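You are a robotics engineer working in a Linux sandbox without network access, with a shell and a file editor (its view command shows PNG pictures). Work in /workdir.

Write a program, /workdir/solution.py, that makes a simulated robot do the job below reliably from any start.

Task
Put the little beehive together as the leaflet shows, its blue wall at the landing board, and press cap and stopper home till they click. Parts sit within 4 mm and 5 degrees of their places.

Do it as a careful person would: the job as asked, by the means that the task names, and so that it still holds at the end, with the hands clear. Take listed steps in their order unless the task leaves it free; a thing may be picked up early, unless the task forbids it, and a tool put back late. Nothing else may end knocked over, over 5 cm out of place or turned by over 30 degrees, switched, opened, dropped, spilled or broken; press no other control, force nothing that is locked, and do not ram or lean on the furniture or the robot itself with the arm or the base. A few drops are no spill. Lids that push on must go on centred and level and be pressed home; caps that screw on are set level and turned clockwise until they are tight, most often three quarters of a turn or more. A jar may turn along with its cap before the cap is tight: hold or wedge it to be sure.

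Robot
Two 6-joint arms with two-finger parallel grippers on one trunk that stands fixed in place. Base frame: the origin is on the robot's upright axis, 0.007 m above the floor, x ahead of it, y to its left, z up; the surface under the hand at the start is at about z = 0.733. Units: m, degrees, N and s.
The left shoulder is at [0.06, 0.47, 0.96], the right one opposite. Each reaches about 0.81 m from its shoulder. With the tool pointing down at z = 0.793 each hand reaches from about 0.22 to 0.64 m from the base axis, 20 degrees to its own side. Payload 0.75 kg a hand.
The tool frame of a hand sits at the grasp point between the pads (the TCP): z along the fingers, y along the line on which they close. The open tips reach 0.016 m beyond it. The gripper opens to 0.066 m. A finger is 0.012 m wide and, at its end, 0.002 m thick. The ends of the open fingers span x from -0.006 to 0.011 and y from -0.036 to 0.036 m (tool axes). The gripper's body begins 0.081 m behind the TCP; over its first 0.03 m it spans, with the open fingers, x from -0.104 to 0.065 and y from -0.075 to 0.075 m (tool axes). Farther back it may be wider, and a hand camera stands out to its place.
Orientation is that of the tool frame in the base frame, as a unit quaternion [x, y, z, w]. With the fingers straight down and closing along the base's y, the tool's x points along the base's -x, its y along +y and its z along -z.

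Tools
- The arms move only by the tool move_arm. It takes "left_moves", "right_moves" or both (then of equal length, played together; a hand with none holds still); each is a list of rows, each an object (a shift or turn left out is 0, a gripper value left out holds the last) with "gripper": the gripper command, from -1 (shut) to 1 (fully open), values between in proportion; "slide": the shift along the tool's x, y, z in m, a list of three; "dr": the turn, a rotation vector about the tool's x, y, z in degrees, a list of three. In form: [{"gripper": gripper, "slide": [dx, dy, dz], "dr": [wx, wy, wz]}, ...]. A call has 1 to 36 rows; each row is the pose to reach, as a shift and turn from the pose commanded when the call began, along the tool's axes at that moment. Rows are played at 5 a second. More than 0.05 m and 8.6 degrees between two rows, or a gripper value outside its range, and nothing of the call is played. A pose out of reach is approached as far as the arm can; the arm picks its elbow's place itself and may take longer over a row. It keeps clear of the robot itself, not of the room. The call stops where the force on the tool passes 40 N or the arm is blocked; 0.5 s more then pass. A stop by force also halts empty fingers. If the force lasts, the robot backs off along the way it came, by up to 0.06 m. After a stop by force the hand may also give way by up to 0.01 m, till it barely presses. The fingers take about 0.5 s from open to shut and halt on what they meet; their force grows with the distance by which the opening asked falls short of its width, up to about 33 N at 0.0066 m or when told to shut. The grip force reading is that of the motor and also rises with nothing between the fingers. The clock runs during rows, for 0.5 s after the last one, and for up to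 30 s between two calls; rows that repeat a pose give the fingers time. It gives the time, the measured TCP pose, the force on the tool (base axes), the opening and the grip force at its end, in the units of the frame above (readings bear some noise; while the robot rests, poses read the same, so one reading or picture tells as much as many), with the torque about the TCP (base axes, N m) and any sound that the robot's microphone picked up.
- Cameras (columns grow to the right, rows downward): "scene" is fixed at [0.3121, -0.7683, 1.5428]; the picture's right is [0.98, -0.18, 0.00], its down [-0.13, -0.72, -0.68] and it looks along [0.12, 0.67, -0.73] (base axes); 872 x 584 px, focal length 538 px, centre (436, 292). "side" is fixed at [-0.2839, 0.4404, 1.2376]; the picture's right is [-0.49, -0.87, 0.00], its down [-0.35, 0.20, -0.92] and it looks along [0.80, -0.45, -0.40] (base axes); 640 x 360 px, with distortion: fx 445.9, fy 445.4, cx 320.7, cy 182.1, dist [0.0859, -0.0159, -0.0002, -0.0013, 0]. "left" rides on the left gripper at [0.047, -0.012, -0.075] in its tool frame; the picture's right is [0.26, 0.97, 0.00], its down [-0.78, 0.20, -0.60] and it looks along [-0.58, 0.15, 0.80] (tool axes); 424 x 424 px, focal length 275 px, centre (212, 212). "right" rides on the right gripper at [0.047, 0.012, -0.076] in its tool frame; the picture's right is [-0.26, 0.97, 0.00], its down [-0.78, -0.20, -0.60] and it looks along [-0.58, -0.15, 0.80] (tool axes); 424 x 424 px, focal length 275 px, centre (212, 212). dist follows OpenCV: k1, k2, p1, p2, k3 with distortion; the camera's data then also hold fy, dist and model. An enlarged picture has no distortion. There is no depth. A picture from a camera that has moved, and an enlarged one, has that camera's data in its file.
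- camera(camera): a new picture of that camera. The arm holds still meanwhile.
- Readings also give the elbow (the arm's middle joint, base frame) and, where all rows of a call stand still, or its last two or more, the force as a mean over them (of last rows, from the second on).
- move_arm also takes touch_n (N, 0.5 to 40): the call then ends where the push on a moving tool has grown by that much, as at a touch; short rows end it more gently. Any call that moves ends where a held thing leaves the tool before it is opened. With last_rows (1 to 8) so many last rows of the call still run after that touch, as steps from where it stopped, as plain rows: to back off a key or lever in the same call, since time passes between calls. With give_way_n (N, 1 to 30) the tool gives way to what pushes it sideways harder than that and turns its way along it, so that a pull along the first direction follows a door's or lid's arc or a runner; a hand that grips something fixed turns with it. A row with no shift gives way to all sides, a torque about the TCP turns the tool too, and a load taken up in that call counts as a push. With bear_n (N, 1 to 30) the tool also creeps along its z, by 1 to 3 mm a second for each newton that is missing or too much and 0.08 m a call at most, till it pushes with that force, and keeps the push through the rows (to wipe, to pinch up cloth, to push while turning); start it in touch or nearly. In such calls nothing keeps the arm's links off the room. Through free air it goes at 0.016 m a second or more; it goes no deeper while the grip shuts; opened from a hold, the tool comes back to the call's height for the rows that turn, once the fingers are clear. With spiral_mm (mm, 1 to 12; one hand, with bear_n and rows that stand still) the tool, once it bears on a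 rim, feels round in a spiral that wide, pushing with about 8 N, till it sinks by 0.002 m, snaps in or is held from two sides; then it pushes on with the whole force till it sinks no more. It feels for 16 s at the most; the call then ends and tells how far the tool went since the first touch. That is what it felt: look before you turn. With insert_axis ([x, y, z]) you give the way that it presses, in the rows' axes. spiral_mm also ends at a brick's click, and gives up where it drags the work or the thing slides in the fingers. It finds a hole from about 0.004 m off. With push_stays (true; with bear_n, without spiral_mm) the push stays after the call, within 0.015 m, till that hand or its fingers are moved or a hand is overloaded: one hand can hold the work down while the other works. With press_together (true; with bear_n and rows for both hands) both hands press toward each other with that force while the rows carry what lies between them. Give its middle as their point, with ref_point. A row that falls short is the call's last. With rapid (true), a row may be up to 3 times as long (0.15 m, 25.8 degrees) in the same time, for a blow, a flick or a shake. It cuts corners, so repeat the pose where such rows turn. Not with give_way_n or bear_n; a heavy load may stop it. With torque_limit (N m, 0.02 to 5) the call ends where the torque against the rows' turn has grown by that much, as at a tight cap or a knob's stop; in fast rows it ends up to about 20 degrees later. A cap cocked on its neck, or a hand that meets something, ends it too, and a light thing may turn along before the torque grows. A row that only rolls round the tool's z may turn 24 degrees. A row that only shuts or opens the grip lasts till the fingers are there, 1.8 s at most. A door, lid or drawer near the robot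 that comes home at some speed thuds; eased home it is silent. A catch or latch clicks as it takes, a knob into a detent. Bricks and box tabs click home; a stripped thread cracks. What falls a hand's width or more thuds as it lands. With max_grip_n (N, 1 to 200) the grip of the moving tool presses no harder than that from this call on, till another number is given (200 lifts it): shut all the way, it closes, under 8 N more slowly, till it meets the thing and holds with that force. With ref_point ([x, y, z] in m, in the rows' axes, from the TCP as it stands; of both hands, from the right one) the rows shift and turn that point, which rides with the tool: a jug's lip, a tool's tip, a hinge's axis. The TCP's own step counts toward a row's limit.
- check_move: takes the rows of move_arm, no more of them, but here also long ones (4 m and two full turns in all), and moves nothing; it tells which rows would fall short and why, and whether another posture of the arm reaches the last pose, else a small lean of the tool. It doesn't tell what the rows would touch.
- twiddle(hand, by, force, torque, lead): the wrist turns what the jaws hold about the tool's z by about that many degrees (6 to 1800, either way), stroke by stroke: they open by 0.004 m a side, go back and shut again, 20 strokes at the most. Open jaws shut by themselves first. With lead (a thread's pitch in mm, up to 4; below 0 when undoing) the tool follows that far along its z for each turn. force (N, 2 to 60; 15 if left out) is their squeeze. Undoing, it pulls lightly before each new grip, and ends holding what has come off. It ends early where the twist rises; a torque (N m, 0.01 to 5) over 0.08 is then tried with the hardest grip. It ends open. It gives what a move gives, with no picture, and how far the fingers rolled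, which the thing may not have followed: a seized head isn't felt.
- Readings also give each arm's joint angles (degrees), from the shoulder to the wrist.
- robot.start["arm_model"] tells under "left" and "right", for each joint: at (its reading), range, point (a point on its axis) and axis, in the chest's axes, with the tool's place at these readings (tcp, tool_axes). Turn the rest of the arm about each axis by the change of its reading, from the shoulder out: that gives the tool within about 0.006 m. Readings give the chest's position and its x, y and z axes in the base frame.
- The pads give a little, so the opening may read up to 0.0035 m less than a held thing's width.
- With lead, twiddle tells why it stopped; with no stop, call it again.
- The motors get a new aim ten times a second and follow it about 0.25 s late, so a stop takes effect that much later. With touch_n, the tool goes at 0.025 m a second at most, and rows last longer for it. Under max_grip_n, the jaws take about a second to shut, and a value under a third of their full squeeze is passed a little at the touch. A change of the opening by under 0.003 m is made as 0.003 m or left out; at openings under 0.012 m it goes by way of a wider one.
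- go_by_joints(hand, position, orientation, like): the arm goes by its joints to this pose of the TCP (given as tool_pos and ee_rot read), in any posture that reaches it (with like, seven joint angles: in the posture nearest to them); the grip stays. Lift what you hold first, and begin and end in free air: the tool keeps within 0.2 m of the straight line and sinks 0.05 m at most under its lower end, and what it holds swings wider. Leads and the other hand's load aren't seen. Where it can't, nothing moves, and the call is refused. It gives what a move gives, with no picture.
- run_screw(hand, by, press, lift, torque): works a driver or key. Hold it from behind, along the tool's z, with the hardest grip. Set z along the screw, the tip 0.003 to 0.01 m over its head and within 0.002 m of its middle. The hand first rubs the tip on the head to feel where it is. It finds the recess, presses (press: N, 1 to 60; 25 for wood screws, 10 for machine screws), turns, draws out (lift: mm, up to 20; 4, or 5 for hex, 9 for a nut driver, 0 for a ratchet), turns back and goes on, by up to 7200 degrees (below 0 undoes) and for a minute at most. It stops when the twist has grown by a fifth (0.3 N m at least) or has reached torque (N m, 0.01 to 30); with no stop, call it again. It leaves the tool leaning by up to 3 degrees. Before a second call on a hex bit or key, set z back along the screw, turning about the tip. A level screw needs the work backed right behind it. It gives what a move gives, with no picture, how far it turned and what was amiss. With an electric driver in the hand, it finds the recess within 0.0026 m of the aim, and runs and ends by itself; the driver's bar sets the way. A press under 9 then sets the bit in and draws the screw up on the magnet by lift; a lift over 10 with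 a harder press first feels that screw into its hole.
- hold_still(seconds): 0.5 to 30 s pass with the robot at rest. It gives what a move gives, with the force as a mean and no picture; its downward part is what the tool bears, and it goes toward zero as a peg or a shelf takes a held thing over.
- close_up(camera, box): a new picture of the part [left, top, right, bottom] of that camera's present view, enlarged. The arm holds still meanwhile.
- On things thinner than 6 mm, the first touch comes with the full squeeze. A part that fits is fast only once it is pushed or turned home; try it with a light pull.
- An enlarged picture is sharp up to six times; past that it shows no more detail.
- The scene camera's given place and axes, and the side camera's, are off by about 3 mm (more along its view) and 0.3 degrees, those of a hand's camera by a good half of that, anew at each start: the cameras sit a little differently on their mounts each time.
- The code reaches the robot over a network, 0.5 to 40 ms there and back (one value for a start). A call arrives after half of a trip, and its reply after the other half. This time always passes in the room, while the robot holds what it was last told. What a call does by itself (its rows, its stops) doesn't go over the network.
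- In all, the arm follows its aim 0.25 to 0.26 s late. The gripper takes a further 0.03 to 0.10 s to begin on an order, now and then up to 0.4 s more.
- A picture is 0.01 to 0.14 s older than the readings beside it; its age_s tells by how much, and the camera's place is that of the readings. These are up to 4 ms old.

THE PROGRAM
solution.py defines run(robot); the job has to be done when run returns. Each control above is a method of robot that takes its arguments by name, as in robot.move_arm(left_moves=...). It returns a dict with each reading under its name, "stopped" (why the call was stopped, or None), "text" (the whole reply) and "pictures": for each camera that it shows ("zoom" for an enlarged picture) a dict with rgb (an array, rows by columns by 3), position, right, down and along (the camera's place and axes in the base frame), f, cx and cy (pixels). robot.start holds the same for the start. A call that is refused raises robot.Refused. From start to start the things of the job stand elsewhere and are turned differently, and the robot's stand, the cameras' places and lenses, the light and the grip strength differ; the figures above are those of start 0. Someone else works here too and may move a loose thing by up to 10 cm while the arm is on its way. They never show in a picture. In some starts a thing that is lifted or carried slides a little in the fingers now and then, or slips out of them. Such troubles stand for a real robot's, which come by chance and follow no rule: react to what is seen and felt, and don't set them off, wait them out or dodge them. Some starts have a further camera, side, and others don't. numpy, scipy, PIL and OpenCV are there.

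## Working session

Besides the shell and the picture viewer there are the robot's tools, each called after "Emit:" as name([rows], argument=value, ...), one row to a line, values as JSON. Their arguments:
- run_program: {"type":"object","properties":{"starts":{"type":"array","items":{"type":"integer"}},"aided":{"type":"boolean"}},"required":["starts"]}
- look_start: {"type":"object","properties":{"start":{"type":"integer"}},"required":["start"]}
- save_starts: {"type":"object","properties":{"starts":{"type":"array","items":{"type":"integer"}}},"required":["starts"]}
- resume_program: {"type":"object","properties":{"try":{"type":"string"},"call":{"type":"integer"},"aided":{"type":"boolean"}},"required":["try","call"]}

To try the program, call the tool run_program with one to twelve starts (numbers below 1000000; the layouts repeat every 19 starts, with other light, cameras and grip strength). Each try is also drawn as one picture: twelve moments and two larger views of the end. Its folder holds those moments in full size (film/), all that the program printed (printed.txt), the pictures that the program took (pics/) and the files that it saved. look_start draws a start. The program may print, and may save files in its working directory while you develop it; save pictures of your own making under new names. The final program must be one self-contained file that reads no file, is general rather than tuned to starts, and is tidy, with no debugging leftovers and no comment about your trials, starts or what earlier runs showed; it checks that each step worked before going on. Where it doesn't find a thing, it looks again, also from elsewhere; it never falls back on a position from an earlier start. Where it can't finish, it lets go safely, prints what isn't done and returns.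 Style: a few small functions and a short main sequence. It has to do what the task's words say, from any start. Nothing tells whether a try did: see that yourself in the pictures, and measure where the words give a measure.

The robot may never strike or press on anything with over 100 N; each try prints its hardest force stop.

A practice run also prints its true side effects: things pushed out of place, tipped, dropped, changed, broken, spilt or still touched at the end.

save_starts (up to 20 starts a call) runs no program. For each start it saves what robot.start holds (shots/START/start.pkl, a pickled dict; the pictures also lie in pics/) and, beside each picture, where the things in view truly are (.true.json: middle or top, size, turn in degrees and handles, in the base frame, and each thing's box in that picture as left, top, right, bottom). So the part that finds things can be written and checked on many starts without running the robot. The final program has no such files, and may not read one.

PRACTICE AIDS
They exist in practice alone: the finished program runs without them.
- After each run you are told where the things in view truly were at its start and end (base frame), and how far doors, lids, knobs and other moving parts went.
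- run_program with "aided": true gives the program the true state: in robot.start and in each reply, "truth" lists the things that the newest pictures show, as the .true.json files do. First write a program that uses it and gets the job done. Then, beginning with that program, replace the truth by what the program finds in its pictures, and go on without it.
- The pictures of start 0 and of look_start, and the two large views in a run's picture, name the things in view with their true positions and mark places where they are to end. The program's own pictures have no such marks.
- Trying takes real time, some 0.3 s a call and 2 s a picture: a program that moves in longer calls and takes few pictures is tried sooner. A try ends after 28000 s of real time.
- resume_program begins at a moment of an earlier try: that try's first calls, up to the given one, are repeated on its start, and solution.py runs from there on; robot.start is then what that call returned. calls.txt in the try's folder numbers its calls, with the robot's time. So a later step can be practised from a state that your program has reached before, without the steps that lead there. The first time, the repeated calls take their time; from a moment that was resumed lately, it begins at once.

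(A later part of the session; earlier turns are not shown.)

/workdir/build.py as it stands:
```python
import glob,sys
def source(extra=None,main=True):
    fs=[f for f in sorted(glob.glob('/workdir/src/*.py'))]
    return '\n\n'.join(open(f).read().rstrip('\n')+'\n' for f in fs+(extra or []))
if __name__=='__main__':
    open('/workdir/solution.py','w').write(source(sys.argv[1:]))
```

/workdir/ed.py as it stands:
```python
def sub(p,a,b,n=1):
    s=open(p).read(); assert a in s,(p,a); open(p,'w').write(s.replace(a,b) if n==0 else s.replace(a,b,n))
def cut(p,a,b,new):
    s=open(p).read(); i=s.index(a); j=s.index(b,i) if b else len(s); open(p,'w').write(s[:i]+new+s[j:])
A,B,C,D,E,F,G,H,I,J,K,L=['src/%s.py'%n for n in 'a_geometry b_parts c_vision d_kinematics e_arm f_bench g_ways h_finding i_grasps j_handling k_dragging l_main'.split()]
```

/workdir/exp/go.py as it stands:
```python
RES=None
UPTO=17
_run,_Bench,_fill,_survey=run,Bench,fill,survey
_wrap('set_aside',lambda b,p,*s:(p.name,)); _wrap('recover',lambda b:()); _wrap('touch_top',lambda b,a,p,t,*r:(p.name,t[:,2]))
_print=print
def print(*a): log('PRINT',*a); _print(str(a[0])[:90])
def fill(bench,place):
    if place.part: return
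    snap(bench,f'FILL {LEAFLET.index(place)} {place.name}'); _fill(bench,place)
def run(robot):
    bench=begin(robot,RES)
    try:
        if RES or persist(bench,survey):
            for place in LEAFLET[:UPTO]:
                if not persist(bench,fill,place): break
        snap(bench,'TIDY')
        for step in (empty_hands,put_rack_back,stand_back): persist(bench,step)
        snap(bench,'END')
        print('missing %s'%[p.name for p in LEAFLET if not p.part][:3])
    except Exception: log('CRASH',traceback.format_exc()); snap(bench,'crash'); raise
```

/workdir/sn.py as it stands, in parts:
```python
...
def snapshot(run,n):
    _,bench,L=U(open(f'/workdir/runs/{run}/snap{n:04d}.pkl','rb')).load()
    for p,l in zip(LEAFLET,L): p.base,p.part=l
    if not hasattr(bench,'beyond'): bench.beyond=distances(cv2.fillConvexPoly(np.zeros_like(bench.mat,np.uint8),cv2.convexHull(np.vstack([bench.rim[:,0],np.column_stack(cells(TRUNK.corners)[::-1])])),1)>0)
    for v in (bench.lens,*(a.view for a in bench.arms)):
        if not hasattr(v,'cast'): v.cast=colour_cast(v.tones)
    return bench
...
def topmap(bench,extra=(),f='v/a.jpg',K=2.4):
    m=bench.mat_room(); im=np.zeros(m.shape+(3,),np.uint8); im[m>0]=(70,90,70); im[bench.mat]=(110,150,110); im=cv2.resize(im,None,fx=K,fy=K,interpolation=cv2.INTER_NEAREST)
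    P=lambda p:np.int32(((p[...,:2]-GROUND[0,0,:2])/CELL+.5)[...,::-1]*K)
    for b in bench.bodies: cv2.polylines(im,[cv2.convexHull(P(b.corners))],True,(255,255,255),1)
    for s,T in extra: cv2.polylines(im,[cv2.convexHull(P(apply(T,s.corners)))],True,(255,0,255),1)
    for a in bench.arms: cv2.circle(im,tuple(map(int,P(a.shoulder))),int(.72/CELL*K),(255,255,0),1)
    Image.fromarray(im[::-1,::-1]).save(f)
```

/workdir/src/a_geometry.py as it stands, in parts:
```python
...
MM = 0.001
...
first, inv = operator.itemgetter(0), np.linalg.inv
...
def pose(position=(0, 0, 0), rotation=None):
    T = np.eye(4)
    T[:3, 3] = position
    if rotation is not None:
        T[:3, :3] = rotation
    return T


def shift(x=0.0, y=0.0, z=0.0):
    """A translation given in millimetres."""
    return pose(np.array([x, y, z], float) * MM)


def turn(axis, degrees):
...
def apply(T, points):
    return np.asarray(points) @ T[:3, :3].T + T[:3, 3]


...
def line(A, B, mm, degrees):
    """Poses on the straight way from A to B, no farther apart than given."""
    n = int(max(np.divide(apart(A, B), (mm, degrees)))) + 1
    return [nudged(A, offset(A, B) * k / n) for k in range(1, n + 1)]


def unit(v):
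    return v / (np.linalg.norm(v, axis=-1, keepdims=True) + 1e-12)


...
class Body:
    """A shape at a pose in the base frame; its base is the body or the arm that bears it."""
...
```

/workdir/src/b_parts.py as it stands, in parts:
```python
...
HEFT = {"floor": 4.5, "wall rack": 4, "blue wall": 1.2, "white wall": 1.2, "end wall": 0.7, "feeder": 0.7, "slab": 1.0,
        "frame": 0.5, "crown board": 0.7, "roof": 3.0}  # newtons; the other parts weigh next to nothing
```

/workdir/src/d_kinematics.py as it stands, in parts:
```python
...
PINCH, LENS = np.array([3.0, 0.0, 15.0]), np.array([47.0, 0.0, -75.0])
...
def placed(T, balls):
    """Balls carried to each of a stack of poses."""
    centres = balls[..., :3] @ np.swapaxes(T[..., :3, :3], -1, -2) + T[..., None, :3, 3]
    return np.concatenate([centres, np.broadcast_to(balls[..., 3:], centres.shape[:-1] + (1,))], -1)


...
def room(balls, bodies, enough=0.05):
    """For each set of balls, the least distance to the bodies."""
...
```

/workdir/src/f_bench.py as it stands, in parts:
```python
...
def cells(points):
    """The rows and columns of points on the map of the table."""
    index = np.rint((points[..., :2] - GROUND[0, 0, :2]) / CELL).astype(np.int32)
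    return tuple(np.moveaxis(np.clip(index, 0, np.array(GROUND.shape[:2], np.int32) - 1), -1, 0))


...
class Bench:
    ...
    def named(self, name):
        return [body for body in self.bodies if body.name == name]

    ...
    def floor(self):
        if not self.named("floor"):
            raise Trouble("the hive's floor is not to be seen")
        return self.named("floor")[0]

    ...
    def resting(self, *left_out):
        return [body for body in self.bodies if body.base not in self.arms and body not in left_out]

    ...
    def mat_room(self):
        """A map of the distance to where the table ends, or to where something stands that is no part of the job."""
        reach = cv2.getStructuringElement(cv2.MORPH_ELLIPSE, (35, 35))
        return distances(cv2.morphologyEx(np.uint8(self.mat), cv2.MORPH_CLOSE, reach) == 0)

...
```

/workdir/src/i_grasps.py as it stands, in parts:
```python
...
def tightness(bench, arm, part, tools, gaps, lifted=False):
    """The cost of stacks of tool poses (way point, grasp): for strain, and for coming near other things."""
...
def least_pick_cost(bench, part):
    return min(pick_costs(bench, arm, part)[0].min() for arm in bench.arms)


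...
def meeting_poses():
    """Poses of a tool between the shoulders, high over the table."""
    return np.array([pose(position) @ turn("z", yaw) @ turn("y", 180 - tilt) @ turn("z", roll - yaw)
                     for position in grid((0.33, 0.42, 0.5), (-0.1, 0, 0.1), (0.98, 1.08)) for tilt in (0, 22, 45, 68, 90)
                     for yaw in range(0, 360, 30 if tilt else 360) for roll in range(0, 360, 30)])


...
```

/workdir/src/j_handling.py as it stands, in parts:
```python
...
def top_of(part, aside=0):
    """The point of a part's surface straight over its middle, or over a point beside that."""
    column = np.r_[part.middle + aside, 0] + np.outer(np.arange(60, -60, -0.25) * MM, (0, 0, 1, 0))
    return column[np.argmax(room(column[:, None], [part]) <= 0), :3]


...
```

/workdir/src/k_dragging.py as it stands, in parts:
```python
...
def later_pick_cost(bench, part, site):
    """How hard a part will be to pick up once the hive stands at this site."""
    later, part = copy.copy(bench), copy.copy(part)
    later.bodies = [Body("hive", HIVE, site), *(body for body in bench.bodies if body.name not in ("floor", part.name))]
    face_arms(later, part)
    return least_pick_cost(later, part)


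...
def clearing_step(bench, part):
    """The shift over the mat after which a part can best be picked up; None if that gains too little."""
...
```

View /workdir/v/a.jpg

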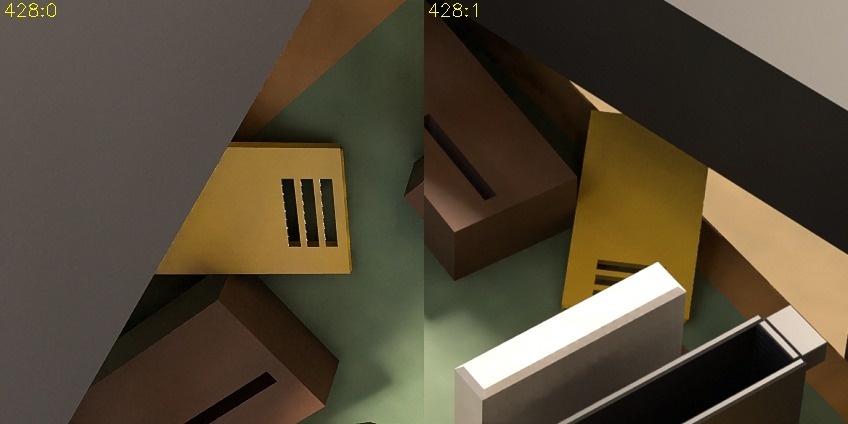

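View /workdir/runs/046_start167/film/00_0s.png

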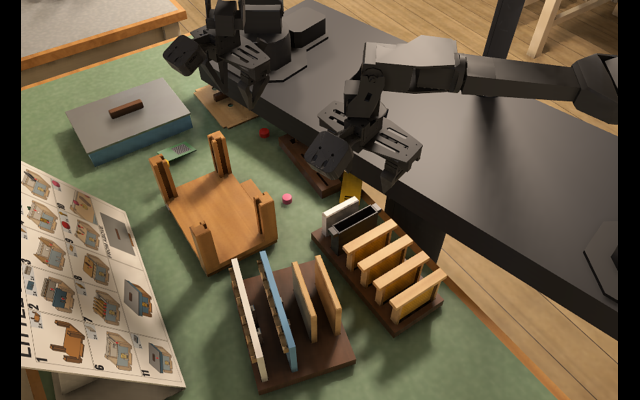

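```bash
cd /workdir && export OMP_NUM_THREADS=1 OPENBLAS_NUM_THREADS=1; cp -r src old/src_ctx15a; cat > /tmp/e.py <<'E'
from sn import *
b=snapshot('046_start167',445)
bench=b
for name in ('yellow slide','crown board','stopper'):
    part=b.named(name)[0]
    print(name,part.T*[1,1,1,1e3], least_pick_cost(b,part))
    others, mat = bench.resting(part), bench.mat_room()
    for length, angle in itertools.product((25, 45, 70, 110), range(0, 360, 30)):
        way = np.array(line(part.T, shift(*turn("z", angle)[:3, 0] * length) @ part.T, 5, 5))
        spare = room(placed(np.array([part.T, *way]), part.shape.balls), others, 5 * MM)
        if spare.min() > spare[0] - MM and mat[cells(apply(way[-1], part.shape.middle))] > 15:
            moved = Body(part.name, part.shape, way[-1])
            print(length,angle,later_pick_cost(bench, moved, bench.floor.T))
E
PYTHONPATH=$PYTHONPATH:/workdir python3 /tmp/e.py; cat src/h_finding.py
```

```text
yellow slide [[   0.5    0.2   -0.8  223.6]
 [  -0.8    0.1   -0.5  -55.7]
 [  -0.     1.     0.2  724.8]
 [   0.     0.     0.  1000. ]] inf
crown board [[  -0.2    1.     0.   165. ]
 [  -1.    -0.2    0.  -517.3]
 [   0.     0.     1.   722. ]
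 [   0.     0.     0.  1000. ]] inf
25 0 3.064305354633971
25 30 3.256240192351224
25 60 inf
25 90 inf
25 120 inf
25 150 inf
25 180 inf
25 210 inf
25 240 inf
25 270 inf
25 300 inf
25 330 2.842267497074559
45 0 1.415292928349371
45 30 1.9147015617127614
45 60 4.24123541585662
45 90 inf
45 120 inf
45 210 inf
45 240 inf
45 270 inf
45 300 2.4688009521629404
45 330 0.9698951363069879
70 30 0.07283664424267702
70 240 inf
70 270 inf
70 300 1.3476098893360047
110 270 3.7680320184693503
stopper [[  -0.1    1.     0.   191.4]
 [  -1.    -0.1    0.  -350.3]
 [   0.     0.     1.   722.5]
 [   0.     0.     0.  1000. ]] 2.355147086748119
25 0 0.45230338022181704
25 30 0.3092703701510708
25 60 0.9166589475511706
25 90 2.5990380984857215
25 120 inf
25 240 inf
25 270 2.013245200358256
25 300 0.13066986699228172
25 330 0.6416220793935097
45 0 0.48585778747052366
45 30 2.6618325092566657
45 60 0.17796666598170405
45 270 2.2464645557419494
45 300 0.12866326556652233
45 330 0.40550250941017274
70 0 1.4347554228622832
70 30 0.596786174954796
70 60 0.8849831574625024
70 270 2.5953747659748405
70 300 0.21309142412919616
70 330 0.02270532791897451
110 0 0.4339640001696479
110 30 2.5713449508791277
110 60 0.8224566730392789
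110 330 0.17203010756702222
# ---------------------------------------------------------------- finding things

LIKELY, CERTAIN = 0.13, 0.24  # how well edges and colours must agree with a thing
QUARTER_TURNS = Rotation.create_group("O").as_matrix()


def lying(shape):
    """The attitudes in which a shape can rest on a table, each with its middle over the origin."""
    hull, found = Solid(shape.corners / MM, "mat"), []
    for *normal, distance in hull.planes:
        T = pose((0, 0, -distance), Rotation.align_vectors([-UP], [normal])[0].as_matrix())
        T = pose(-apply(T, shape.middle) * [1, 1, 0]) @ T
        corners = apply(T, hull.corners)
        foot = cv2.convexHull(np.float32(corners[corners[:, 2] < 0.05 * MM, :2] / MM))
        steadiness = cv2.pointPolygonTest(foot, (0, 0), True) * MM / apply(T, shape.middle)[2]
        found.append((steadiness, T))
    kept = []
    for steadiness, T in sorted(found, key=lambda item: -item[0]):
        if steadiness > 0.03 and all(T[2, :3] @ other[2, :3] < 0.6 for other in kept):
            kept.append(T)
    return kept


def merged(bodies):
    """One shape for a group of bodies, in the frame of the first."""
    return Shape([Solid(apply(inv(bodies[0].T) @ body.T, solid.corners) / MM, solid.paint)
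                  for body in bodies for solid in body.shape.solids])


def unexplained(view, pixels, known):
    """The paints at a grid of pixels, and which of them show a known body or lie beyond the picture."""
    paints = view.paints(pixels)
    _, owner, paint, _ = trace(view, pixels.reshape(-1, 2), known)
    fits = paints.reshape(len(paint), -1)[np.arange(len(paint)), paint] > 0.2
    return paints, (fits & (owner >= 0)).reshape(pixels.shape[:2]) | ~view.shows(pixels)


def guesses(view, shape, attitudes, level, known, count=5):
    """Poses on the table at which the colours in a view suit the shape, with their scores."""
    height = level + np.mean([apply(T, shape.middle)[2] for T in attitudes])
    pitch = min(shape.radius / 4, 12 * MM)
    ground = np.moveaxis(np.mgrid[0.15:1.0:pitch, -0.95:0.95:pitch, height:height + 1:2][..., 0], 0, -1)
    pixels, depth = view.project(ground)
    paints, taken = unexplained(view, pixels, known)
    paints[taken] = 0
    sizes = np.zeros(len(PAINTS))
    for solid, (_, half) in zip(shape.solids, shape.blocks):
        sizes[PAINTS.index(solid.paint)] += np.sort(half)[1:].prod()
    blur = lambda image, k: cv2.GaussianBlur(image, (0, 0), k * shape.radius / pitch)
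    presence = np.exp(np.log(blur(paints, 0.4) + 0.01) @ sizes / sizes.sum()) * np.minimum(blur(paints[..., 0], 1), 0.25)
    found = []
    for _ in range(count):
        cell = np.unravel_index(presence.argmax(), presence.shape)
        if presence[cell] < 0.005:
            break
        presence[np.linalg.norm(ground - ground[cell], axis=2) < shape.radius * 0.9] = 0
        lattice = pixels[cell] + np.mgrid[-24:25, -24:25].T * view.f * shape.radius / depth[cell] / 13
        patch, taken = unexplained(view, lattice, known)
        patch[..., 0] = 0.6 * patch[..., 0] + 0.4 * (1 - patch[..., sizes.argmax()])
        patch[taken] = [0.7] + [0.25] * (len(PAINTS) - 1)
        for attitude, yaw in itertools.product(attitudes, range(0, 360, 15 if shape.radius > 0.03 else 90)):
            T = pose((*ground[cell][:2], level)) @ turn("z", yaw) @ attitude
            _, owner, paint, _ = trace(view, lattice[9:-9, 9:-9].reshape(-1, 2), [Body("guess", shape, T)])
            inside, paint = np.float32(owner == 0).reshape(31, 31), paint.reshape(31, 31)
            ring = cv2.dilate(inside, np.ones((5, 5))) - inside
            weight = inside / (inside.sum() + 1) * 0.6 + ring / (ring.sum() + 1) * 0.4
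            scores = sum(cv2.matchTemplate(patch[..., k], weight * (paint == k), cv2.TM_CCORR) for k in np.unique(paint))
            ray = view.rays(lattice[15:, 15:][np.unravel_index(scores.argmax(), scores.shape)])
            spot = view.T[:3, 3] + ray * (height - view.T[2, 3]) / ray[2]
            found.append((scores.max(), pose(spot - ground[cell]) @ T))
    return found


@functools.cache
def skin(shape):
    """Points spread over the outside of a shape, with their outward directions scaled by area, and their paints."""
    rows = []
    for R in QUARTER_TURNS[np.unique(QUARTER_TURNS[:, :, 2].round(), axis=0, return_index=True)[1]]:
        half = np.abs((shape.high - shape.middle) @ R[:, :2])
        pixels = np.array(list(itertools.product(*(np.linspace(-h, h, 2 * int(9 * h / shape.radius) + 3)[1::2] for h in half))))
        view = View(dict(zip(("right", "down", "along"), R.T), position=shape.middle - 5 * R[:, 2], rgb=np.eye(3)[None], f=5, cx=0.5, cy=0.5))
        depth, owner, paint, _ = trace(view, pixels, [Body("model", shape, np.eye(4))])
        outward = np.tile(-R[:, 2] * half.prod() / len(pixels), (len(pixels), 1))
        rows.append(np.c_[view.T[:3, 3] + view.rays(pixels) * depth[:, None], outward, paint][owner == 0])
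    points, outward, paint = np.split(np.float32(np.vstack(rows)), (3, 6), 1)
    outward /= np.sqrt(0.1 + (paint == paint.T).mean(1, keepdims=True))  # small features count for more
    return points, 4 * outward / np.abs(outward).sum(), np.int32(paint[:, 0])


def centred(shape, middles, rotations):
    """Poses that put a shape's middle at these points."""
    poses = np.tile(np.eye(4), (len(middles), 1, 1))
    poses[:, :3, :3], poses[:, :3, 3] = rotations, middles - rotations @ shape.middle
    return poses


class Tumble:
    """What the colours in some views tell about a part that may have come to rest in any attitude."""

    def __init__(self, bench, views, body):
        self.bench, self.body, self.maps = bench, body, []
        for view in views:
            pixels = np.mgrid[:view.size[0]:3, :view.size[1]:3].T
            paints, flat = np.log(view.paints(pixels) + 0.06).reshape(-1, len(PAINTS)), pixels.reshape(-1, 2)
            depth, owner, paint, _ = trace(view, flat, [bench.table, *bench.bodies])
            known = paints[np.arange(len(paint)), paint]
            known[(owner <= 0) & (bench.mat_room()[cells(view.T[:3, 3] + view.rays(flat) * depth[:, None])] < 0)] /= 8
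            self.maps.append((view, depth, paints - known[:, None]))

    def sightings(self, points):
        """For each view: whether nothing known hides the points, their pixels, and by how much each paint suits a pixel better."""
        for view, depths, gains in self.maps:
            pixels, depth = view.project(points)
            index = np.int32(np.clip(pixels + 1, 0, view.size - 1) / 3) @ [1, (view.size[0] + 2) // 3]
            yield view, view.shows(pixels) & (depth < depths[index] + 4 * MM), index, gains

    def score(self, poses):
        """How much the part explains in each pose, less what it sinks into things or hangs in the air."""
        points, outward, paint = skin(self.body.shape)
        balls, faces = placed(poses, np.pad(points, ((0, 0), (0, 1)))), outward @ np.swapaxes(poses[:, :3, :3], 1, 2)
        racks = [body for body in self.bench.bodies if body.name in STANDS[1:]]
        gap, pocket = room(balls, self.bench.obstacles(*racks)) / MM, room(balls, racks) / MM
        total = -0.06 * np.maximum(-np.minimum(gap + 2, pocket + 14), 0) - 0.02 * np.maximum(np.minimum(gap, pocket) - 4, 0)
        total -= 2 * np.linalg.norm(balls[:, :, :2].mean(1) - self.body.middle[:2], axis=1)
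        for view, seen, index, gains in self.sightings(balls[..., :3]):
            area = np.maximum(faces @ unit(view.T[:3, 3] - balls[:, 0, :3])[..., None], 0)[..., 0]
            total += (area * seen * gains[index, paint]).sum(1) / len(self.maps)
        return total

    def guesses(self, count=5):
        """The best poses that random steps lead to from where the part's colours show."""
        shape, random = self.body.shape, self.bench.random
        places = random.uniform((0.15, -0.9, 0), (0.9, 0.9, 0.17), (300000, 3)) + self.bench.table.T[:3, 3]
        hints = sum(seen * gains[:, np.setdiff1d(skin(shape)[2], 0)].max(1)[index] for _, seen, index, gains in self.sightings(places))
        places = places[np.argsort(3 * np.linalg.norm((places - self.body.middle)[:, :2], axis=1) - hints)[:300]]
        places = np.vstack([places, places * UP + (self.body.middle + random.normal(0, 0.02, places.shape)) * [1, 1, 0]])
        poses = centred(shape, np.repeat(places, 3, 0), Rotation.random(1800, random).as_matrix())
        for reach, kept in zip(np.geomspace(0.7, 0.08, 16), np.geomspace(500, 40, 16)):
            tries = 3600 // len(poses)
            old = np.repeat(poses, tries, 0)
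            steps = random.normal(size=(len(old), 6)) * reach * (np.arange(len(old)) % tries / tries)[:, None]
            new = centred(shape, old[:, :3] @ np.r_[shape.middle, 1] + steps[:, :3] * shape.radius / 2,
                          Rotation.from_rotvec(steps[:, 3:]).as_matrix() @ old[:, :3, :3])
            scores = self.score(new).reshape(-1, tries)
            poses = new[np.arange(len(poses)) * tries + scores.argmax(1)][np.argsort(-scores.max(1))[:int(kept)]]
        found = []
        for T, corners in zip(poses, placed(poses, np.pad(around(shape.corners, 0), ((0, 0), (0, 1))))):
            if all(np.linalg.norm(corners[:, None] - other, axis=2).min(1).max() > 0.25 * shape.radius for _, other in found):
                found.append((T, corners))
        return [T for T, _ in found[:count]]


def lookalikes(shape, same):
    """The quarter and half turns after which a shape is the very same, or else those after which it fills about the same space."""
    size = shape.high - shape.low
    pivot = pose(np.where(size > size.min(), shape.middle, shape.centre))
    turns = [pivot @ pose(rotation=R) @ inv(pivot) for R in QUARTER_TURNS if np.allclose(np.abs(R) @ size, size, 0.3)]
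    change = lambda T: np.linalg.norm(apply(T, shape.corners)[:, None] - shape.corners, axis=2).min(1).max()
    return [T for T in turns if (change(T) < 0.5 * MM) == same]


def agreement(view, bodies, others):
    """How well the colours agree where the bodies should show, and the share of them that shows."""
    corners = view.project(np.vstack([body.corners for body in bodies]))[0]
    lattice = corners.min(0) + np.mgrid[0:1:32j, 0:1:32j].T * np.ptp(corners, axis=0)
    pixels = lattice.reshape(-1, 2)
    depth, owner, paint, _ = trace(view, pixels, bodies)
    shown = (owner >= 0) & (owner < len(bodies)) & view.shows(pixels) & (depth < trace(view, pixels, others)[0] + 2 * MM)
    fits = view.paints(lattice).reshape(len(pixels), -1)[shown, paint[shown]]
    return np.minimum(fits * 3, 1).sum() / (shown.sum() + 3), min(shown.mean() / 0.55, 1)


def attitudes_of(name, fallen):
    """How a thing may stand, lie or lean when it is laid out, or when it may have fallen."""
    shape = SHAPES[name]
    if "slide" in name:
        return [*lying(shape)[:4 if fallen else 2], shift(z=19) @ turn("x", 53) @ pose(-shape.middle)]
    return lying(shape) if fallen and name not in STANDS else [pose(-shape.middle * [1, 1, 0])]


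def free_slots(bench, name):
    """The empty seats in racks, holder and hive that a part of this kind may be in, each with what it belongs to."""
    slots = [(rack, seat) for rack, stock in (*STOCK.items(), *SLOTS.items()) for kind, seat in stock if kind == name]
    slots += [("floor", seat) for place in LEAFLET if place.name == name and place.base for seat in place.seats[:1]]
    return [(base, seat) for rack, seat in slots for base in bench.named(rack)
            if all(apart(other.T, base.T @ seat)[0] > 15 for other in bench.named(name))]


class Search:
    """The search for a group of bodies, with the wide and the enlarged pictures that it has used so far."""

    def __init__(self, bench, group, fallen):
        self.bench, self.group, self.body, self.shape = bench, group, group[0], merged(group)
        self.attitudes, self.last = attitudes_of(self.body.name, fallen), [self.body.T] * fallen
        self.merit, self.views, self.zooms = 0.0, [], []

    def pictures_of(self, trial, owner):
        """The enlarged pictures, from different outlooks, that show the bodies best."""
        middle, view = apply(trial[0].T, self.shape.middle), self.views[-1]
        near = {wide: zoom for spot, wide, zoom in self.zooms if np.linalg.norm(spot - middle) < 0.5 * self.shape.radius}
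        worth = lambda picture: np.prod(agreement(picture, trial, self.bench.bodies))
        if view not in near and worth(view) > 0.08:
            near[view] = self.bench.shoot(owner, around(middle, 0.85 * self.shape.radius / MM))
            self.zooms.append((middle, view, near[view]))
        return sorted(near.values(), key=worth)[-3:]

    def trial(self, T, owner, tilt=0):
        """Fits the bodies from a guessed pose; gives how well they then agree, their pose and how much of them was seen."""
        trial, known = [Body(body.name, body.shape, T @ inv(self.body.T) @ body.T) for body in self.group], self.bench.bodies
        tilt, doubt = tilt or 4 * (T[2, 2] < 0.999 or "slide" in self.body.name), self.bench.level_doubt
        play = Play(trial, spread((7, 7, doubt if tilt or len(self.views) == 1 else 1), (tilt, tilt, 6)), apply(T, self.shape.middle))
        if T is not self.body.T and tilt < 5:
            fit(self.views[-1:], trial, [play], known, (12, 9), 3)
        zooms = self.pictures_of(trial, owner)
        if not zooms:
            return 0.0, T, 0.0
        lenses = [Play([zoom], spread(1.5, 0)) for zoom in zooms]
        support = fit(zooms, trial, [play, *lenses], known, (24, 10, 5)).values()
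        (colour, shown), overall = [np.transpose([agreement(view, trial, known) for view in views]) + 1e-6
                                    for views in (zooms, self.views)]
        for lens in lenses:
            lens.set(np.zeros(3))
        merit = sum(share * n for share, n in support) / (sum(n for _, n in support) + 5) * np.tanh(2 * shown.sum())
        merit *= np.average(colour, weights=shown) ** 2 * min(np.average(overall[0], weights=overall[1]) / 0.6, 1) ** 2
        sunk = trial[0].corners[:, 2].min() - apply(T, self.body.shape.corners)[:, 2].min()
        return merit * np.exp(-(sunk / (3.4 * doubt * MM)) ** 4) * (1.6 if self.base_at(trial[0].T) else 1), trial[0].T, shown.sum()

    def base_at(self, T):
        """The rack, holder or hive in whose slot the part sits at this pose, if any."""
        slots = free_slots(self.bench, self.body.name)
        return next((base for base, seat in slots if np.less(apart(T, base.T @ seat), (8, 14)).all()), None)

    def with_tumbles(self, found, owner):
        """Adds trials in any attitude, and weighs all trials by how much of the views they explain."""
        shape, last = self.body.shape, self.last[0]
        tumble = Tumble(self.bench, self.views[-5:], Body(self.body.name, shape, last))
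        trial = lambda T, tilt: self.trial(min((T @ M for M in lookalikes(shape, True)), key=lambda T: apart(T, last)[1]), owner, tilt)

        def weighed(trials):
            scores = tumble.score(np.array([T for _, T, _ in trials]))
            self.dbg = [(m, s, T) for (m, T, *_), s in zip(trials, scores)]
            weights = np.exp(2 * (scores - scores.max()) / max(scores.max(), 1)) * np.clip(scores.max() / 0.15, 0.01, 1)
            weights *= [1.1 - min(shape.radius, 0.07) * apart(T, last)[1] / 40 for _, T, _ in trials]
            return [(merit * weight, T, seen) for (merit, T, seen), weight in zip(trials, weights)]

        below = [base.T @ seat for base, seat in free_slots(self.bench, self.body.name)]
        below = [T @ shift(z=10) @ turn("yx"[shape.high[:2].argmin()], degrees) for T in below
                 for degrees in (-40, -24, -10, 10, 24, 40) if np.linalg.norm((T - last)[:2, 3]) < 20 * MM]
        found = found + [trial(T, 7) for T in (*tumble.guesses(), *below)]
        best = max(weighed(found), key=first)[1]
        return weighed(found + [trial(best @ M, 5) for M in lookalikes(shape, False)])

    def go_on(self, owner, view):
        """Puts the bodies where they agree best with this view and the earlier ones; tells whether that is certain."""
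        bench, body = self.bench, self.body
        self.views.append(view)
        ranked = guesses(view, self.shape, self.attitudes, bench.table.T[2, 3], bench.bodies)
        ranked = sorted((guess for guess in ranked if bench.on_table(apply(guess[1], self.shape.middle))), key=first)[::-1]
        starts = []
        for score, T in ranked:
            new = not any(np.less(apart(T, other), (25, 20)).all() for other in starts)
            if new and len(starts) < 7 and score > max(0.42, ranked[0][0] - 0.15):
                starts.append(T)
        starts = [body.T] * int(self.merit > 0) + self.last + starts
        found = [(0.0, body.T, 0.0), *(self.trial(T, owner) for T in starts)]
        found += [self.trial(base.T @ seat, owner, 4 * len(self.last)) for base, seat in free_slots(bench, body.name)]
        if starts and body.name == "floor":
            found.append(self.trial(max(found, key=first)[1] @ turn("z", 180), owner))
        if self.last and body.name not in STANDS and len(self.views) > 1:
            found = self.with_tumbles(found, owner)
        self.merit, T, seen = max(found, key=first)
        body.base = self.base_at(T)
        move(self.group, T)
        return self.merit > CERTAIN and seen > 1.1


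def level_table(bench):
    """Puts all that is known on one level table, and sets the fixed camera's lean by it."""
    grounds = [body for body in bench.bodies if not body.base]
    level = np.median([body.corners[:, 2].min() for body in grounds for _ in range(1 + int(body.shape.radius / 0.02))])
    for ground in grounds:
        ray = ground.middle - bench.lens.T[:3, 3]
        move(bench.group(ground), pose(ray * (level - ground.corners[:, 2].min()) / ray[2]) @ ground.T)
    views = [bench.shoot(bench, apply(ground.T, merged(bench.group(ground)).corners)) for ground in grounds]
    plays = [Play(bench.group(ground), spread((3, 3, 0), (0, 0, 0.5))) for ground in grounds]
    plays += [Play(bench.bodies, spread((0, 0, 3), 0)), Play([bench.lens, *views], spread(0, (0.25, 0.25, 0)))]
    fit(views, bench.bodies, plays, limits=(8, 8, 5))
    bench.table.T, bench.level_doubt = pose(grounds[0].corners.min(0) * UP), 3


def outlooks(bench):
    """The hands' cameras in turn, from several places high over the table."""
    for arm in [arm for arm in bench.arms[::-1] if not arm.held]:
        inward = -np.sign(arm.shoulder[1])
        for waist, pitch, elbow, bend, roll in ((30, -5, 90, 95, 0), (50, 15, 65, 115, 35), (10, 22, 55, 105, -80)):
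            travel(bench, arm, forward(arm.shoulder, np.array([inward * waist, pitch, elbow, 0, bend, inward * roll]) * DEG)[0], 66)
            yield arm
        park(bench, arm)


def look_for(bench, owner, searches):
    """Looks with one camera for the things that are lost or in doubt."""
    view = bench.glance(owner)
    bench.chart(view)
    for search in list(searches):
        bench.bodies = [body for body in bench.bodies if body not in search.group]
        if search.go_on(owner, view):
            searches.remove(search)
        if search.merit > LIKELY:
            bench.bodies += search.group


def outlooks_on(bench, points):
    """The hands' cameras in turn, each time from a place where it looks down on the next of these points."""
    for point in points:
        choices = []
        for arm in [arm for arm in bench.arms if not arm.held]:
            q = bench.random.uniform((-90, -15, 35, -60, 20, -150), (90, 65, 140, 60, 120, 150), (20000, 6)) * DEG
            lenses = forward(arm.shoulder, q)[0] @ arm.mount
            ray, seen = point - lenses[:, :3, 3], unit((inv(lenses) @ np.r_[point, 1])[:, :3])
            cost = 2 * np.linalg.norm(seen - unit(np.array([0, -0.35, 1])), axis=1) + 3 * np.linalg.norm(ray + 0.28 * UP, axis=1)
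            few = np.argsort(cost)[:40]
            few = few[bench.overhang(arm.balls(q[few])) < 20 * MM]
            choices += [(cost[k], arm, q[k]) for k in few[clearance(bench, arm, q[few]) > 45 * MM][:1]]
        for _, arm, q in sorted(choices, key=first)[:1]:
            travel(bench, arm, forward(arm.shoulder, q)[0], 66)
            yield arm
            park(bench, arm)


def find_lost(bench):
    """Searches for the things that are lost, first about where they were last, from as many places as it takes."""
    searches = [Search(bench, group, fallen=True) for group in bench.lost]
    spots = [group[0].middle * [1, 1, 0] + bench.table.T[:3, 3] + bench.random.normal(size=3) * [stray, stray, 0]
             for stray in (0, 0.1, 0.15) for group in bench.lost]
    owners = itertools.chain([bench], outlooks_on(bench, spots), outlooks(bench))
    while searches and (owner := next(owners, None)):
        look_for(bench, owner, searches)
    bench.lost = [group for group in bench.lost if group[0] not in bench.bodies]


def take_stock(bench):
    """Checks that things are where they are thought to be, large ones first, and searches for those that are not."""
    for arm in bench.arms:
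        park(bench, arm)
    things = sorted(bench.resting(*(place.part for place in LEAFLET)), key=lambda body: -body.shape.radius)
    support = bench.look(things[0], around([body.middle for body in things], 50)) if things else {}
    for body in things:
        if body in bench.bodies and support[body][0] < 0.2 and astray(bench.look(body, scale=4)[body]):
            bench.lose(body)
            if body.shape.radius > 0.1:
                look_for(bench, bench, [Search(bench, bench.lost[-1], fallen=True)])
    find_lost(bench)


def survey(bench):
    """Finds everything on the table."""
    bench.bodies, bench.lost = [], []
    for name in ("floor", "roof", "crown board", "wall rack", "frame rack", "holder", "feeder",
                 "yellow slide", "green slide", "cage", "stopper", "cap"):
        ground = Body(name, SHAPES[name], shift(x=450))
        bench.lost.append([ground, *(Body(kind, SHAPES[kind], ground.T @ seat, ground) for kind, seat in STOCK.get(name, ()))])
    searches = [Search(bench, group, fallen=False) for group in bench.lost]
    for arm in bench.arms:
        park(bench, arm)
    look_for(bench, bench, searches)
    if bench.bodies:
        level_table(bench)
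    for arm in outlooks(bench):
        look_for(bench, arm, searches)
    for arm in outlooks_on(bench, (search.body.middle for search in 2 * searches if search.merit < CERTAIN)):
        look_for(bench, arm, searches)
    bench.lost = [group for group in bench.lost if group[0] not in bench.bodies]
    for body in bench.bodies:
        bench.mat |= footprint(body.shape, [body.T])
```

```bash
cd /workdir && export OMP_NUM_THREADS=1 OPENBLAS_NUM_THREADS=1; grep -n "class Shape" -A32 src/a_geometry.py; cat > /tmp/e.py <<'E'
from sn import *
b=snapshot('046_start167',445)
bench=b
for name in ('yellow slide',):
    part=b.named(name)[0]
    print(part.shape.balls*1e3)
    others, mat = bench.resting(part), bench.mat_room()
    for length, angle in itertools.product((25, 45, 70), (0,30,300,315,330,345)):
        way = np.array(line(part.T, shift(*turn("z", angle)[:3, 0] * length) @ part.T, 5, 5))
        spare = room(placed(np.array([part.T, *way]), part.shape.balls), others, 5 * MM)
        moved = Body(part.name, part.shape, way[-1])
        print(length,angle,spare*1e3,mat[cells(apply(way[-1], part.shape.middle))],later_pick_cost(bench, moved, bench.floor.T))
topmap(b,f='v/b.jpg',K=3)
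E
PYTHONPATH=$PYTHONPATH:/workdir python3 /tmp/e.py
```

```text
147:class Shape:
148-    """A rigid set of solids."""
149-
150-    def __init__(self, solids):
151-        self.solids = solids
152-        self.corners = np.vstack([s.corners for s in solids])
153-        self.low, self.high = self.corners.min(0), self.corners.max(0)
154-        self.middle, self.radius = (self.low + self.high) / 2, np.linalg.norm(self.high - self.low) / 2
155-        self.edges = np.vstack([s.edge_points() for s in solids])
156-        self.rank = np.arange(len(self.edges)) * 0.618034 % 1
157-        self.blocks = [((s.corners.max(0) + s.corners.min(0)) / 2, np.ptp(s.corners, axis=0) / 2) for s in solids]
158-        self.centre = np.average([middle for middle, _ in self.blocks], 0, [half.prod() for _, half in self.blocks])
159-        points = np.vstack([self.corners, self.edges[:, :3]])
160-        points = points[np.argsort(-np.linalg.norm((points - self.middle) / (self.high - self.low), axis=1))]
161-        points = points[np.unique(np.floor((points - self.middle) / (14 * MM)), axis=0, return_index=True)[1]]
162-        self.balls = np.c_[points, np.zeros(len(points))]
163-
164-
165-class Body:
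166-    """A shape at a pose in the base frame; its base is the body or the arm that bears it."""
167-
168-    def __init__(self, name, shape, T, base=None):
169-        self.name, self.shape, self.T, self.base = name, shape, T, base
170-        self.home, self.misses = None, []  # where it was before it was first handled, and the grasps that have failed on it
171-
172-    @property
173-    def middle(self):
174-        return apply(self.T, self.shape.middle)
175-
176-    @property
177-    def corners(self):
178-        return apply(self.T, self.shape.corners)
179-
[[-22.    0.    0.    0. ]
 [-22.    0.   12.8   0. ]
 [-22.    0.   26.4   0. ]
 [-22.    0.   53.6   0. ]
 [-22.    0.   67.2   0. ]
 [-22.    0.   80.    0. ]
 [ -7.5 -17.6  67.9   0. ]
 [ -7.5 -17.6  79.7   0. ]
 [-13.7   0.    0.    0. ]
 [-12.    0.   13.    0. ]
 [ -7.5  -3.   67.9   0. ]
 [-13.7   0.   80.    0. ]
 [  7.5 -17.6  67.9   0. ]
 [  7.5 -17.6  79.7   0. ]
 [ 13.7   0.    0.    0. ]
 [ 12.    0.   13.    0. ]
 [  7.5  -3.   67.9   0. ]
 [ 13.7   0.   80.    0. ]
 [ 22.    0.    0.    0. ]
 [ 22.    0.   12.8   0. ]
 [ 22.    0.   26.4   0. ]
 [ 22.    0.   53.6   0. ]
 [ 22.    0.   67.2   0. ]
 [ 22.    0.   80.    0. ]]
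25 0 [ 5.   3.8 -0.9 -4.8 -3.3 -6.8] 42.387596 inf
25 30 [ 5.   5.   1.8  1.7  2.5 -1.1] 31.1876 inf
25 300 [ 5.   5.   2.5 -0.6 -3.6 -6.7 -9.7] 39.1504 inf
25 315 [  5.    4.9   1.2  -2.5  -6.1  -9.8 -10.3] 47.937996 inf
25 330 [  5.    4.5   0.5  -3.6  -7.6 -10.3 -10.3] 50.399994 inf
25 345 [ 5.   3.6 -1.4 -6.4 -8.5 -8.3] 44.799995 inf
45 0 [ 5.   4.3  0.  -4.3 -3.9 -4.4 -6.9 -6.9 -6.9 -6.9 -6. ] 57.550392 10.523310408041375
45 30 [ 5.   5.   1.8  1.7  2.5 -1.1 -2.4 -2.4 -3.4 -5.6] 40.750397 10.523321990237662
45 300 [  5.    4.9   1.3  -2.4  -6.1  -9.7 -10.3 -10.3 -10.3 -10.3] 43.1504 3.0585093401852608
45 315 [  5.    4.6   0.6  -3.3  -7.3 -10.3 -10.3 -10.3 -10.3 -10.3 -10.3] 52.725594 inf
45 330 [  5.    4.2  -0.2  -4.6  -8.9 -10.3 -10.3 -10.3 -10.3 -10.3 -10.3] 63.92559 2.2551041867984196
45 345 [ 5.   4.1 -0.4 -4.9 -8.6 -8.4 -8.2 -8.  -7.9 -9.6 -9.4] 61.59999 4.709754116972527
70 0 [ 5.   3.8 -0.9 -4.8 -3.3 -6.8 -6.9 -6.9 -6.9 -6.  -4.7 -4.7 -4.7 -3.7 -3.7] 78.30079 1.3525070461532072
70 30 [ 5.   5.   1.8  1.7  2.5 -1.1 -2.4 -2.4 -3.4 -5.6 -5.6 -5.6 -8.8 -9.  -9. ] 55.137993 5.718762764940165
70 300 [  5.    4.9   1.3  -2.4  -6.1  -9.7 -10.3 -10.3 -10.3 -10.3 -10.3 -10.3 -10.3  -9.9  -9.6] 51.1504 2.8543676669657474
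70 315 [  5.    4.5   0.3  -3.8  -7.9 -10.3 -10.3 -10.3 -10.3 -10.3 -10.3 -10.3  -9.6  -9.6 -10.  -10. ] 68.7876 2.254029781128369
70 330 [  5.    4.1  -0.5  -5.   -9.6 -10.3 -10.3 -10.3 -10.3 -10.3 -10.3  -9.6  -9.6  -9.6  -9.6  -9.6] 79.93799 0.3405124663282356
70 345 [ 5.   3.9 -0.7 -5.4 -8.5 -8.4 -8.2 -8.  -8.2 -9.5 -9.3 -9.1 -9.  -8.8 -8.6 -8.2] 85.550385 0.006783853287097944
```

View /workdir/v/b.jpg

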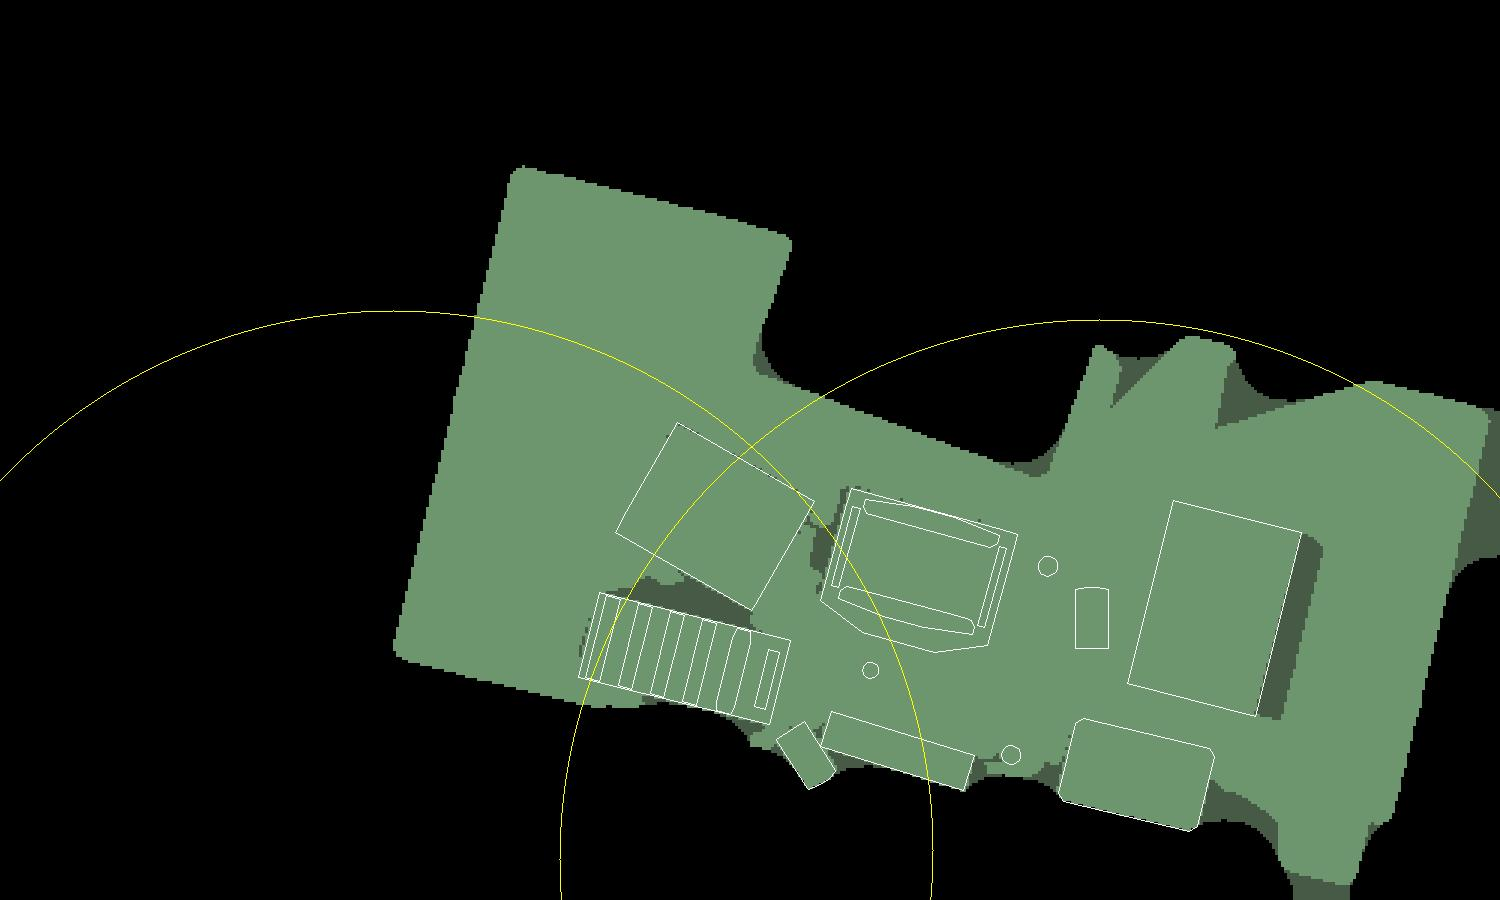

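```bash
cd /workdir && export OMP_NUM_THREADS=1 OPENBLAS_NUM_THREADS=1; cat > /tmp/p.py <<'E'
from ed import *
sub(K,'''    for length, angle in itertools.product((25, 45, 70, 110), range(0, 360, 30)):
        way = np.array(line(part.T, shift(*turn("z", angle)[:3, 0] * length) @ part.T, 5, 5))
        spare = room(placed(np.array([part.T, *way]), part.shape.balls), others, 5 * MM)
        if spare.min() > spare[0] - MM and mat[cells(apply(way[-1], part.shape.middle))] > 15:
            moved = Body(part.name, part.shape, way[-1])
            ends.append((later_pick_cost(bench, moved, bench.floor.T) + length / 100, way[-1] @ inv(part.T)))
''','''    whole = part.shape.balls
    core = whole if part.name in HEFT else (whole + np.r_[part.shape.middle, 0]) / 2  # a light part finds its way round corners
    for length, angle in itertools.product((25, 45, 70, 110), range(0, 360, 20)):
        way = np.array([part.T, *line(part.T, shift(*turn("z", angle)[:3, 0] * length) @ part.T, 5, 5)])
        rubbed, blocked = [spare[0] - spare.min() for spare in (room(placed(way, balls), others, 5 * MM) / MM for balls in (whole, core))]
        if blocked < 1 and mat[cells(apply(way[-1], part.shape.middle))] > 15:
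            moved = Body(part.name, part.shape, way[-1])
            ends.append((later_pick_cost(bench, moved, bench.floor.T) + length / 100 + rubbed / 4, way[-1] @ inv(part.T)))
''')
E
PYTHONPATH=$PYTHONPATH:/workdir python3 /tmp/p.py; python3 build.py exp/devkit.py exp/go.py; cat mock3.py; time python3 mock3.py 046_start167 445 2>&1 | tail -30
```

```text
"""mock run from a snapshot: python3 mock3.py RUN CALL  -> /tmp/mock3_RUN/log.txt"""
import sys,os,pickle,numpy as np
import sn
from mock import Mock
from scipy.spatial.transform import Rotation
run,call=sys.argv[1],int(sys.argv[2]); src=sn.snapshot(run,call)
G={'__name__':'sol'}; exec(compile(open('solution.py').read(),'solution.py','exec'),G)
r=Mock(0,G); d=f'/tmp/mock3_{run}'; os.makedirs(d,exist_ok=True); os.chdir(d); os.system('rm -f *')
G['fit']=lambda v,b,*a,**k:{x:(0.5,200) for x in b}
def survey(bench):
    bench.bodies=[G['Body'](b.name,G['SHAPES'][b.name],b.T) for b in src.bodies]; bench.mat=src.mat; bench.table.T=src.table.T; bench.beyond=src.beyond; bench.rim=src.rim
    for b,s in zip(bench.bodies,src.bodies): b.base=s.base and bench.bodies[src.bodies.index(s.base)]; b.home=s.home
    for p,q in zip(G['LEAFLET'],sn.LEAFLET):
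        if q.part: p.part,p.base=bench.bodies[src.bodies.index(q.part)],bench.floor
    for a,s in zip(bench.arms,src.arms): a.errors[22:25]=s.errors[22:25]
G['survey']=survey
G['take_stock']=lambda b:None
_p=G['pinch']
def p(b,arm,part,k,lean=0): r.width[arm.side]=(G['grasps_of'](part.name).width[k]-0.7)/1e3; return _p(b,arm,part,k,lean)
G['pinch']=p
_b=G['bear_down']
def bd(arm,limit): _b(arm,limit); arm.clicked=limit>30
G['bear_down']=bd
G['run'](r)
os.system('''awk '/SNAP FILL/{printf " %s:", $5} /SNAP TIDY/{printf " tidy:"} /PINCH/{printf "p"} /PRINT [^m]/{printf "!"} /TOUCH_TOP/{printf "T"} /DRAGGED/{printf "D"} /SET_ASIDE/{printf "A(%s)",$4}' log.txt; echo; grep "drag plan" log.txt''')
 4:! 4:! 4:! 4:! 4:! 4:! 4:A(cage)ppD! 4:! 4:! 4:! tidy:
[6 28]    drag plan floor merit 15.8 from 17.7 [ -9.3 -33.   -9.6] 3 of 3 try 0 79272 ['cage']
the yellow slide is out of reach
the yellow slide is out of reach
the yellow slide is out of reach
the yellow slide is out of reach
the yellow slide is out of reach
the yellow slide is out of reach
the yellow slide is out of reach
the yellow slide is out of reach
the yellow slide is out of reach
the yellow slide is out of reach
missing ['yellow slide', 'green slide', 'feeder']
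real	0m50.573s
user	0m49.446s
sys	0m1.086s
```

```bash
cd /workdir && export OMP_NUM_THREADS=1 OPENBLAS_NUM_THREADS=1; cat > /tmp/e.py <<'E'
from sn import *
bench=b=snapshot('046_start167',445)
for name in ('yellow slide','crown board'):
    part=b.named(name)[0]
    step=clearing_step(b,part); print(name,None if step is None else step[:3,3]*1e3)
    if step is None: continue
    course=unit(step[:3,3])
    rim = 1 / np.abs(course @ part.T[:3, :3] / (part.shape.high - part.shape.middle)).max(); print('rim',rim)
    for aside in np.outer((max(part.shape.radius - 0.1, 0), 0.5 * rim, 0.85 * rim), course):
        tools = np.array([pose(top_of(part, aside), T[:3, :3]) @ shift(*-PINCH) for T in meeting_poses()[:300]])
        costs = np.array([tightness(bench, arm, part, np.array([tools, step @ tools, shift(z=30) @ tools]), np.zeros(len(tools)))
                          for arm in bench.arms]) + 5 * (1 + tools[:, 2, 2])
        print(top_of(part,aside)*1e3,costs.min(1),np.isfinite(costs).sum())
E
PYTHONPATH=$PYTHONPATH:/workdir python3 /tmp/e.py
```

```text
yellow slide None
crown board [ 42.3 -15.4   0. ]
rim 0.05737575063233519
[ 175.6 -521.2  726.6] [inf inf] 0
[ 191.9 -527.1  726.6] [inf inf] 0
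[ 210.8 -534.   726.6] [inf inf] 0
```

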